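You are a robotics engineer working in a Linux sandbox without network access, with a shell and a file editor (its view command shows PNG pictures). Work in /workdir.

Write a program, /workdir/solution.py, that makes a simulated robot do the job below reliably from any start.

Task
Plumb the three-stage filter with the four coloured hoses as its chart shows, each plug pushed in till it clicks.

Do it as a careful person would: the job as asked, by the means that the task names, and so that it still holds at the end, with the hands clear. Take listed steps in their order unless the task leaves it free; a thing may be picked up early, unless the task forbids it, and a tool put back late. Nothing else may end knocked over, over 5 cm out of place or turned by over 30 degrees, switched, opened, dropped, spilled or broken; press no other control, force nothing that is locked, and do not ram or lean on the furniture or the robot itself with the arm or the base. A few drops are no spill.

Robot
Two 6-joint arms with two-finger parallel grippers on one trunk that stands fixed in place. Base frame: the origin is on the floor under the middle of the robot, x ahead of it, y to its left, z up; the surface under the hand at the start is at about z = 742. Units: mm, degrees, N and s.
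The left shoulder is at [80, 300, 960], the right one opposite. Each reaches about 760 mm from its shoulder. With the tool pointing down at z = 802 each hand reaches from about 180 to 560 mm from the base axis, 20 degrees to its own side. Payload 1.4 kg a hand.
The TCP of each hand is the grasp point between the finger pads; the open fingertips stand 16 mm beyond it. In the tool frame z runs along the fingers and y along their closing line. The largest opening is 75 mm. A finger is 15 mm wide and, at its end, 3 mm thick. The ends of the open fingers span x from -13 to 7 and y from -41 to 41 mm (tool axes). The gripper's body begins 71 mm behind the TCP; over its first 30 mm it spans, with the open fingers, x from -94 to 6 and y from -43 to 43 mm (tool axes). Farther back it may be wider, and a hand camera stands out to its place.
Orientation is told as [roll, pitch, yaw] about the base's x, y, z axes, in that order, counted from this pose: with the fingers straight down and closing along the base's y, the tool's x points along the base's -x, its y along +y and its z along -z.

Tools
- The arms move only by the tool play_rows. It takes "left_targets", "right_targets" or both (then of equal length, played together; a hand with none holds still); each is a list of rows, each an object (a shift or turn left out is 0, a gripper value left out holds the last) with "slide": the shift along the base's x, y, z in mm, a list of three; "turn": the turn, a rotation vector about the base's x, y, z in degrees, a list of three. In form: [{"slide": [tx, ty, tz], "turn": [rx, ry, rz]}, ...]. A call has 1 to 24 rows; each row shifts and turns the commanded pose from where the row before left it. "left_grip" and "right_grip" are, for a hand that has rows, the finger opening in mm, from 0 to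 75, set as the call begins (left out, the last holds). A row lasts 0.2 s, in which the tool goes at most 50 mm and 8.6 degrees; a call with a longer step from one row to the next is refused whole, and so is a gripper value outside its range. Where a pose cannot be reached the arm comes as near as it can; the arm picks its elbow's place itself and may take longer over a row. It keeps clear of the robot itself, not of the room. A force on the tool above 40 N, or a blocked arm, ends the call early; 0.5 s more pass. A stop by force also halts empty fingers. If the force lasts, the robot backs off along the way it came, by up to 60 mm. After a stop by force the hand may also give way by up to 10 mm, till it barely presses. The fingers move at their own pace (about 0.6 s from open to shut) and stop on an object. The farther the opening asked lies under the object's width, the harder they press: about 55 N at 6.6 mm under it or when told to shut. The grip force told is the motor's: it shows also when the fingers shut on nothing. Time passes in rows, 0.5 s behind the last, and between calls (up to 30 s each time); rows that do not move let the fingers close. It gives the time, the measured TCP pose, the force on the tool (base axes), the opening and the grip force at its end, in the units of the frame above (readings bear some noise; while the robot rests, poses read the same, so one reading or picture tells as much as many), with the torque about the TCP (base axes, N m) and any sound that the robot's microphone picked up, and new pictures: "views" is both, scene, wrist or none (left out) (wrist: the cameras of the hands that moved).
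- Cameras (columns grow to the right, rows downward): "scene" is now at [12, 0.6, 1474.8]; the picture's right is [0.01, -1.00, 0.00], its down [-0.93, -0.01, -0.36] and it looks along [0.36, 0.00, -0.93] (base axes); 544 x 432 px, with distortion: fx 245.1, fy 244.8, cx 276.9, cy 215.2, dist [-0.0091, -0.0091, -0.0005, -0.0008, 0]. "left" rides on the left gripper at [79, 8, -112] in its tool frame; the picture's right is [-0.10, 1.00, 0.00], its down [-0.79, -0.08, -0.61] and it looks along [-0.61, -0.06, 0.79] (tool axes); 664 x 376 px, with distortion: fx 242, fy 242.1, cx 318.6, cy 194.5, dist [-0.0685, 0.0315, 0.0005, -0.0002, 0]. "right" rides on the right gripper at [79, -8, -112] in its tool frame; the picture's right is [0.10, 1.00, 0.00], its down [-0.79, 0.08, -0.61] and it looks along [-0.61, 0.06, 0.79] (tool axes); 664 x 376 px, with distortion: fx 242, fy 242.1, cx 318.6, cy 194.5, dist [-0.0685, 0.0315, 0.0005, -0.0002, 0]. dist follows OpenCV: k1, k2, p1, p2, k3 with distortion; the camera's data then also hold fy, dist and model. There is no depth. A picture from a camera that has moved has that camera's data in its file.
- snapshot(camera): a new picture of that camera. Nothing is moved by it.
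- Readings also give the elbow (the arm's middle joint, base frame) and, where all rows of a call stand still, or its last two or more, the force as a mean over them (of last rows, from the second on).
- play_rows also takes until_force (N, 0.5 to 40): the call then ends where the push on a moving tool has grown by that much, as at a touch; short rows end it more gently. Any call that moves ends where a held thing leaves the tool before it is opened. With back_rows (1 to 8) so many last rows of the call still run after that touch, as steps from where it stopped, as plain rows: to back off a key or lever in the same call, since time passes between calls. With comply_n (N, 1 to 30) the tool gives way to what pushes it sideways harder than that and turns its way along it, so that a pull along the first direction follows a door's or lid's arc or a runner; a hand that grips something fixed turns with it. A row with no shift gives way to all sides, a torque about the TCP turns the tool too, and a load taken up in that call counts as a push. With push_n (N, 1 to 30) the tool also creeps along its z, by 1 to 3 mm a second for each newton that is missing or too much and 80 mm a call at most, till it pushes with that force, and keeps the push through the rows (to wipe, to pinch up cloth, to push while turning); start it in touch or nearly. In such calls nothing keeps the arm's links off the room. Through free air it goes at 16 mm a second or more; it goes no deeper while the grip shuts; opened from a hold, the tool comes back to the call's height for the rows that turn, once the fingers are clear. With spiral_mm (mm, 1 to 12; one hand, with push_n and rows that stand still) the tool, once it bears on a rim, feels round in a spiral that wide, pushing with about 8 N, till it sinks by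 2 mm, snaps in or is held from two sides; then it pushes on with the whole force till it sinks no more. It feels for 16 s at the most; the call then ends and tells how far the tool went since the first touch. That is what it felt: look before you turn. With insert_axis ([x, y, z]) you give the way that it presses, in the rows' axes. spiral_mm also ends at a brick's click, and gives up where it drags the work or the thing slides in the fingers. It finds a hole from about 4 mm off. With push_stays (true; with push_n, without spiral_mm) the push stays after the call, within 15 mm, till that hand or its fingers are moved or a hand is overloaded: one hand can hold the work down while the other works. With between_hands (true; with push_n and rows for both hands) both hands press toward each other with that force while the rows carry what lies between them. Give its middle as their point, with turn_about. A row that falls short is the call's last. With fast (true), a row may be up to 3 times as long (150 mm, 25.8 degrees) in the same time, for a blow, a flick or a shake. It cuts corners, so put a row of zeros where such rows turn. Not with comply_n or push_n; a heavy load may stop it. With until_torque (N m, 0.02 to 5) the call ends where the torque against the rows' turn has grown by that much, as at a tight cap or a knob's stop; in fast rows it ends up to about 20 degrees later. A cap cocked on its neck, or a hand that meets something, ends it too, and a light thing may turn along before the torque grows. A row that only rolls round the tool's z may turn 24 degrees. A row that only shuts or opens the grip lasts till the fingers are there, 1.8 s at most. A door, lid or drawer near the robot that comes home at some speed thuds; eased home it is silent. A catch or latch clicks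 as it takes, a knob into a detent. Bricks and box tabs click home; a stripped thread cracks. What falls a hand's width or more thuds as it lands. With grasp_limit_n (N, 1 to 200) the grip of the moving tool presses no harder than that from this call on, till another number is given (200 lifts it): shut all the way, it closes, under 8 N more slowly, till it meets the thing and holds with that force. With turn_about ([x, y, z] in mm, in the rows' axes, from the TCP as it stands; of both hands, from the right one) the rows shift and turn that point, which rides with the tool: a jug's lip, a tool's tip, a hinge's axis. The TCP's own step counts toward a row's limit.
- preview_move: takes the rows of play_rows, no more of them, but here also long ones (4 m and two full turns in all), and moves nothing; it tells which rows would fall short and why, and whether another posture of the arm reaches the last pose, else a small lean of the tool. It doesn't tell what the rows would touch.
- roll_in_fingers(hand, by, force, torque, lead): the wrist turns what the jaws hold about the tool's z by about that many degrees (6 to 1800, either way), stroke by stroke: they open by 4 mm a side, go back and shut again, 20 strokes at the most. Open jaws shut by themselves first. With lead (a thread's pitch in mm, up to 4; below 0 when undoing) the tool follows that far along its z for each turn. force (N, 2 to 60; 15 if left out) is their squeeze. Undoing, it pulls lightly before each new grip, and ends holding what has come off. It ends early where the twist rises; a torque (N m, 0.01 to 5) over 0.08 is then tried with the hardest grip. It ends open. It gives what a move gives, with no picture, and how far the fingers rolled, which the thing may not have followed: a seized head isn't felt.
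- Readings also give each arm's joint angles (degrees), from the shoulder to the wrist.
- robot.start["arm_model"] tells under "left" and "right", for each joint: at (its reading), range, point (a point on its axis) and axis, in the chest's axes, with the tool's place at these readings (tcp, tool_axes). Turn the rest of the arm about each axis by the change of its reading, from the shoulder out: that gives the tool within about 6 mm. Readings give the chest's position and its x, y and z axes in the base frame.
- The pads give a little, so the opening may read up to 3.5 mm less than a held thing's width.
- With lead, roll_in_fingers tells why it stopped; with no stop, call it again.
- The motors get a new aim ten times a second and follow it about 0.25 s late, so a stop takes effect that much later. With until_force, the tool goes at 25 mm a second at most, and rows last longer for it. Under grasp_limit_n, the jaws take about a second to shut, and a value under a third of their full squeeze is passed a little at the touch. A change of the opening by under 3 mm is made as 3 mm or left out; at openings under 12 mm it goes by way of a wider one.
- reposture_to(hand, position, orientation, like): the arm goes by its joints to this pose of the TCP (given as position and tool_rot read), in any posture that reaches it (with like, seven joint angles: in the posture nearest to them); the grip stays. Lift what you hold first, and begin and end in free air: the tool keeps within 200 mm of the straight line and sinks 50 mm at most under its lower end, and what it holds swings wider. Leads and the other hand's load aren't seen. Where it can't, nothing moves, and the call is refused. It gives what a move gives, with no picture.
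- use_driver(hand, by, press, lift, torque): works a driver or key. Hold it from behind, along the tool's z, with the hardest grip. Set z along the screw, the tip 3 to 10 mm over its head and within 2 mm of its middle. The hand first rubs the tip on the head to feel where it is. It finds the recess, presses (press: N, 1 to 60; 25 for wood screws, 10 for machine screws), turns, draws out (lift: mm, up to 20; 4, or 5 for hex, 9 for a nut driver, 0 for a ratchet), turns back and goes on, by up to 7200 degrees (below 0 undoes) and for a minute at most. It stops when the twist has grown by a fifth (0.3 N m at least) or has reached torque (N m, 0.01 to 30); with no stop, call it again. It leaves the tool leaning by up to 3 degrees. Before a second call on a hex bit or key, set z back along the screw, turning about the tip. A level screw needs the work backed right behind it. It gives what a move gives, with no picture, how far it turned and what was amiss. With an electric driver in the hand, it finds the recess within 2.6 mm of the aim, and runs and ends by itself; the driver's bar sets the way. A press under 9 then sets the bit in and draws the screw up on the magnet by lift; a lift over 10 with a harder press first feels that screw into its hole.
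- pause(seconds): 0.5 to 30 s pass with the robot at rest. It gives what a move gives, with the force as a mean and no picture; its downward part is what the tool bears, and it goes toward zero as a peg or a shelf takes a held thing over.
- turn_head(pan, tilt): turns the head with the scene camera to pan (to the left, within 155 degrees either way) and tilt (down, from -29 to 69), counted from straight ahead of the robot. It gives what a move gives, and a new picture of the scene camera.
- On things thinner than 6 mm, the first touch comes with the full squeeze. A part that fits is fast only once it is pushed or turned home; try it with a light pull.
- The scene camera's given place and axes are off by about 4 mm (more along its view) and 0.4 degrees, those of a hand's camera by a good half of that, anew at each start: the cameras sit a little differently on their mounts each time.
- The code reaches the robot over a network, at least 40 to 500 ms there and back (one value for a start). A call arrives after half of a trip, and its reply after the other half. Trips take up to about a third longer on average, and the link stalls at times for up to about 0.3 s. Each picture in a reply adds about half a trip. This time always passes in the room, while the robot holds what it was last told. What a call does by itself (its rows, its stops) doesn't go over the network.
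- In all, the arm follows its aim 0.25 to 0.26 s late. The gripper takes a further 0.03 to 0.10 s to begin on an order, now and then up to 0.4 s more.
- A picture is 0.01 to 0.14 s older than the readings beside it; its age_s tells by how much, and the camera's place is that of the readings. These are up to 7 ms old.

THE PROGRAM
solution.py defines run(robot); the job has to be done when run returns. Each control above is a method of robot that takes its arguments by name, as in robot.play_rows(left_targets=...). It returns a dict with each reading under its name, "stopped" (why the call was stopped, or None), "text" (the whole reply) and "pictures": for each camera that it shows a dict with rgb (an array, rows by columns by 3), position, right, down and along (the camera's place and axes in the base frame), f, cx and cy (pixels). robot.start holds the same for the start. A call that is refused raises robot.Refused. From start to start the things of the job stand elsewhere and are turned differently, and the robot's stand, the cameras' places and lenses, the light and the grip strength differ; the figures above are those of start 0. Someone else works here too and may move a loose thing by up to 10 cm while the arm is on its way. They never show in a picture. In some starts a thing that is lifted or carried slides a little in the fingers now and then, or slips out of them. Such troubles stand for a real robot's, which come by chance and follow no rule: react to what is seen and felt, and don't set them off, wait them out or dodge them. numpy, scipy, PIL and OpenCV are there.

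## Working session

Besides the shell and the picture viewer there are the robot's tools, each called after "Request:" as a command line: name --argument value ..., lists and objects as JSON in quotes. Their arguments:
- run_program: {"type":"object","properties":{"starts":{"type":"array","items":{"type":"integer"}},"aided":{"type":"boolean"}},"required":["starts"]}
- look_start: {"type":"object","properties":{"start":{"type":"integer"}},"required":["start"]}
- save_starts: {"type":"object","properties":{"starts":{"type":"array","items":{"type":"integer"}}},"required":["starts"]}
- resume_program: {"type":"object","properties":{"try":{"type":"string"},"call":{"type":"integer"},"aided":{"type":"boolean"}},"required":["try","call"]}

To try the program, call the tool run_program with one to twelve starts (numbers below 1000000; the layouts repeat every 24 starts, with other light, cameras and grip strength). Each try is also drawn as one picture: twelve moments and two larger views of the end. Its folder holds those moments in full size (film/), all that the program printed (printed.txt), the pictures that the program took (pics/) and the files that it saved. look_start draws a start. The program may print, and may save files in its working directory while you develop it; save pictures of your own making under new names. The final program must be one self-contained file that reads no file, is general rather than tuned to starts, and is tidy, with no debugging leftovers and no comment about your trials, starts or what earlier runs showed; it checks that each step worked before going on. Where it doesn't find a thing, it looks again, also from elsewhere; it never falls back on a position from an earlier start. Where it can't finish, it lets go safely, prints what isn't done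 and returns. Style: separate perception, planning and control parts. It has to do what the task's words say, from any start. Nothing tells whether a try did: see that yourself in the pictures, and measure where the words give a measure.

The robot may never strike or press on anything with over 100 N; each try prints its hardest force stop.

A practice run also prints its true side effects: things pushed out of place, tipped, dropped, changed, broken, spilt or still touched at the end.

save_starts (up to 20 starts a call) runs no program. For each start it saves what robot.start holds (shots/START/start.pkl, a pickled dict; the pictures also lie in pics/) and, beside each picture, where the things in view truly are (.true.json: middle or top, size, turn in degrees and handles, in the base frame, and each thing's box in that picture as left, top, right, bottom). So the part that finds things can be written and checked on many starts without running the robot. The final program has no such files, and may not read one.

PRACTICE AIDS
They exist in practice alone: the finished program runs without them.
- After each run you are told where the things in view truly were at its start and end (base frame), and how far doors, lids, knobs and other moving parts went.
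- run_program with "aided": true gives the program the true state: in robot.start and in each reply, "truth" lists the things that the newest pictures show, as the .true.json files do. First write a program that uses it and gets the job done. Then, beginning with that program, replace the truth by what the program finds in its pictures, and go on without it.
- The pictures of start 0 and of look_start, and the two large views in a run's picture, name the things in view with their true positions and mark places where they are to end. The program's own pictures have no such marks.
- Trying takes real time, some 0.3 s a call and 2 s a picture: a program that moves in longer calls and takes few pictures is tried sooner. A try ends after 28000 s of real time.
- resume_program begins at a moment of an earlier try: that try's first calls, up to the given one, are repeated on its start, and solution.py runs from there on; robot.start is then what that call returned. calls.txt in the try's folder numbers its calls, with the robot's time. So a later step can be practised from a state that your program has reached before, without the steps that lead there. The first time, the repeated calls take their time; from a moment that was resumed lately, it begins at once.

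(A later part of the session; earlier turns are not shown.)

View /workdir/v/c.png

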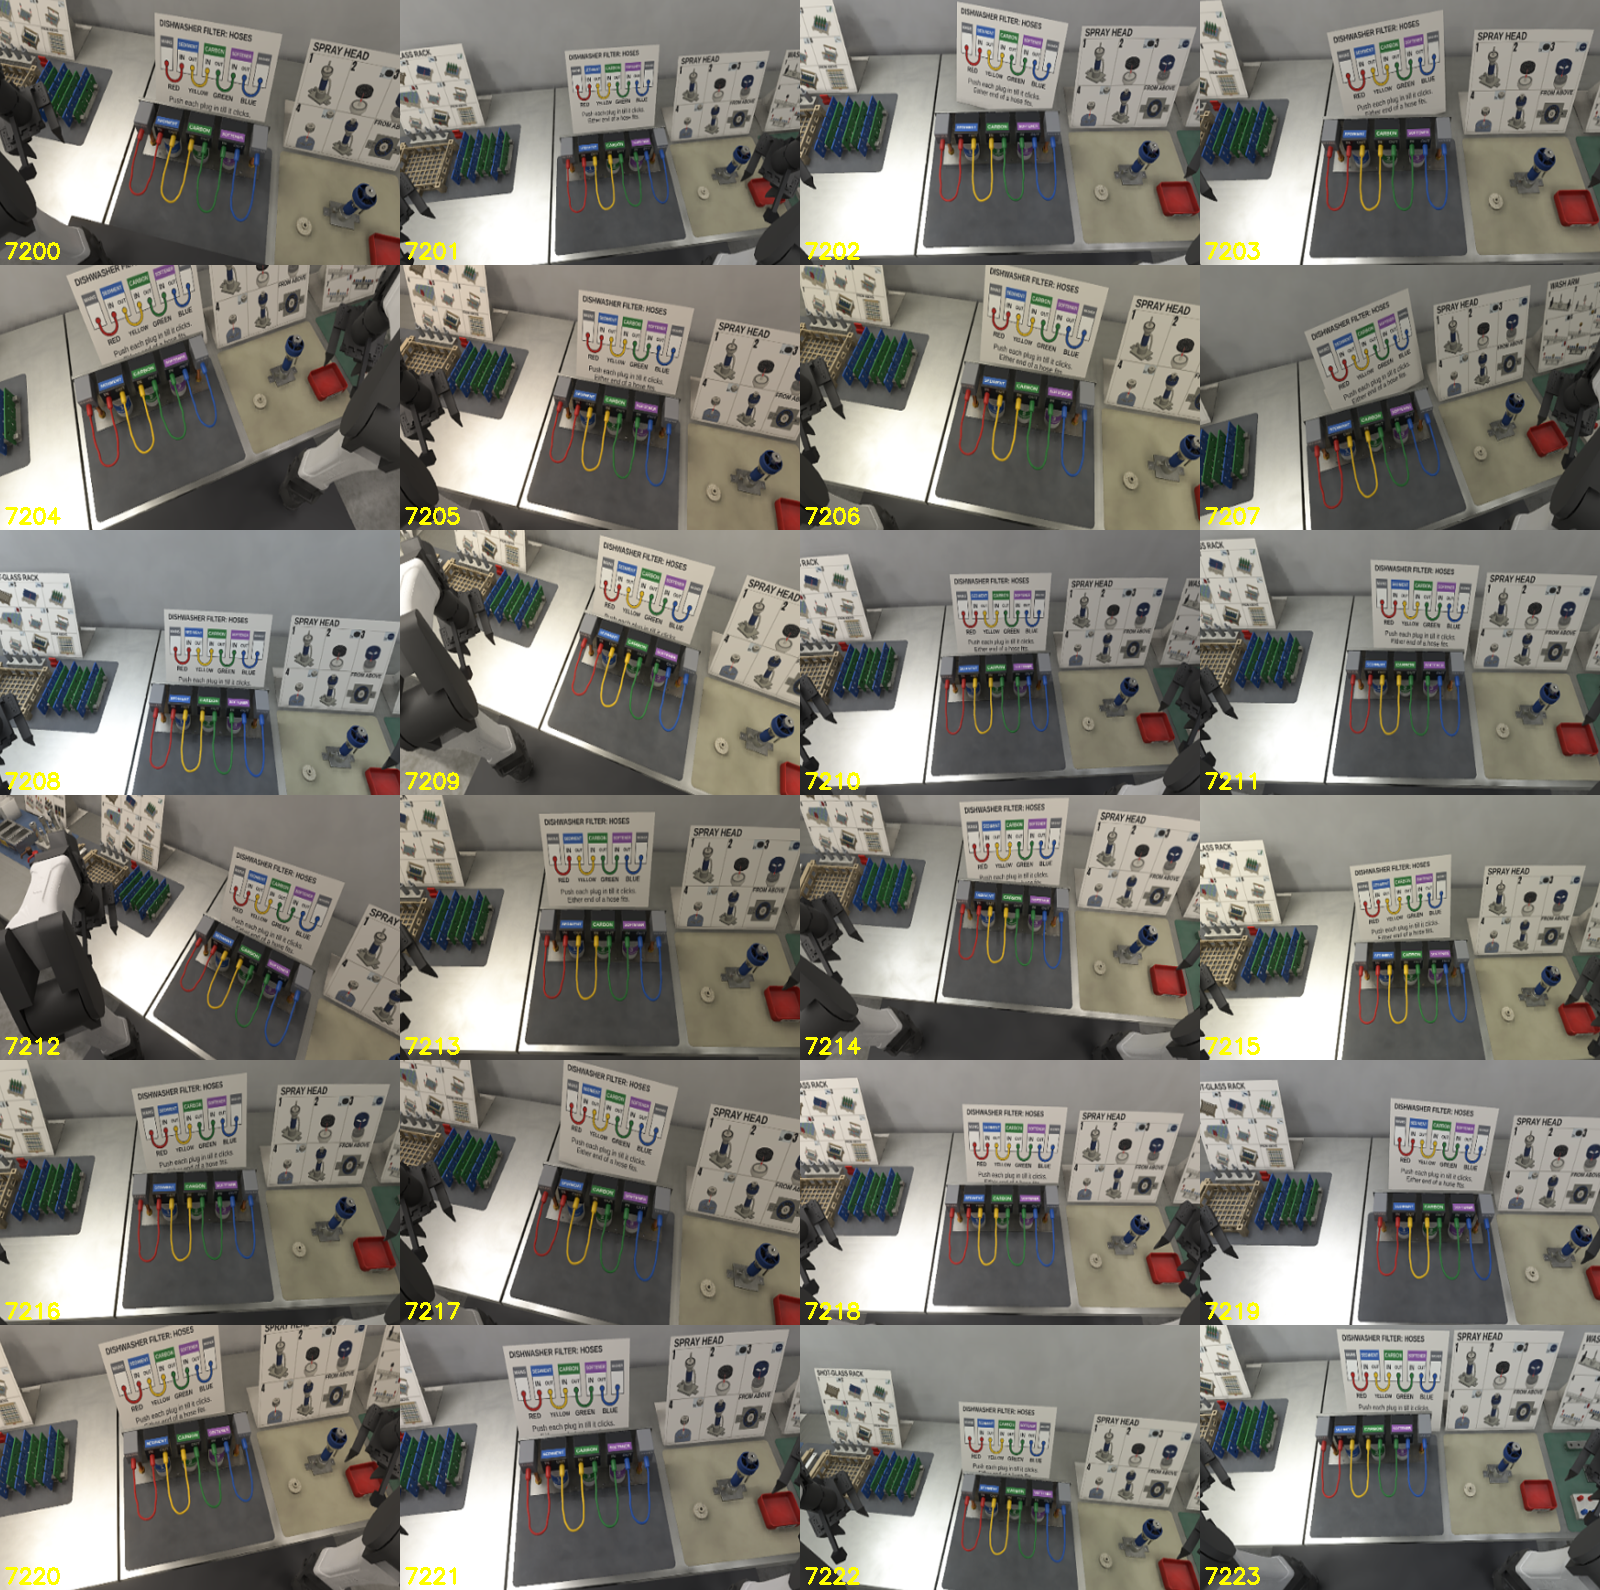

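View /workdir/v/d.png

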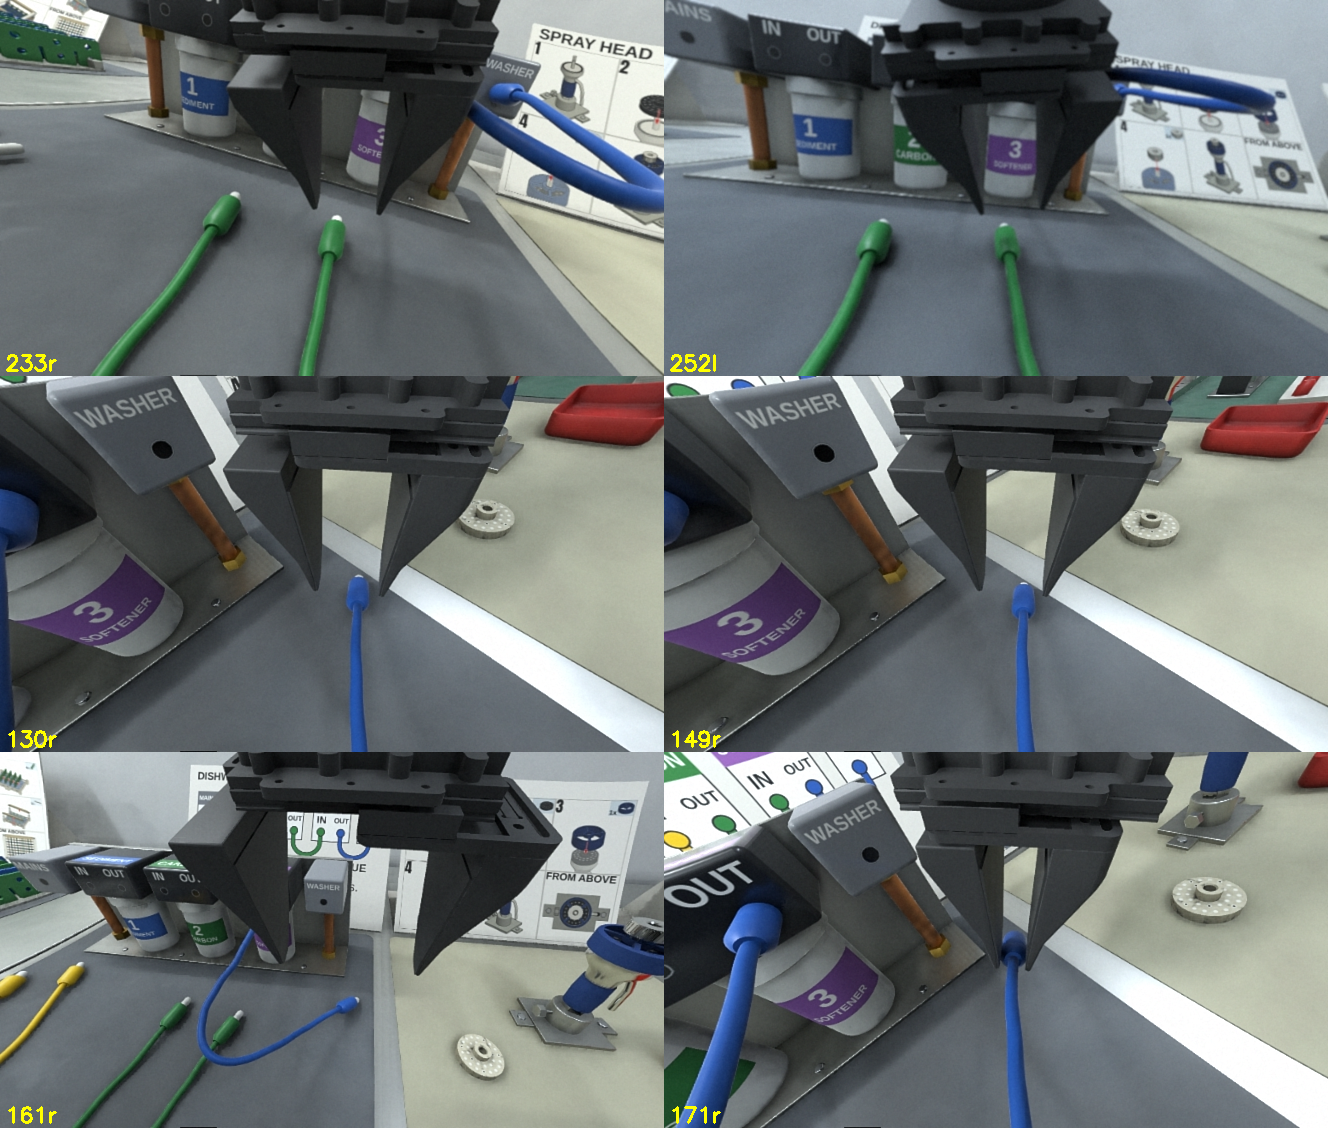

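```bash
cd /workdir && md5sum solution.py keep/final_04.py && python3 -m py_compile solution.py && echo compiled && wc -l solution.py && grep -nE "open\(|pickle|truth|np\.load|imread|imwrite|\.save\(" solution.py; echo "grep rc=$?"
```

```text
428f5084a5ca29f87a717dc7b9b8d317  solution.py
428f5084a5ca29f87a717dc7b9b8d317  keep/final_04.py
compiled
1920 solution.py
grep rc=1
```

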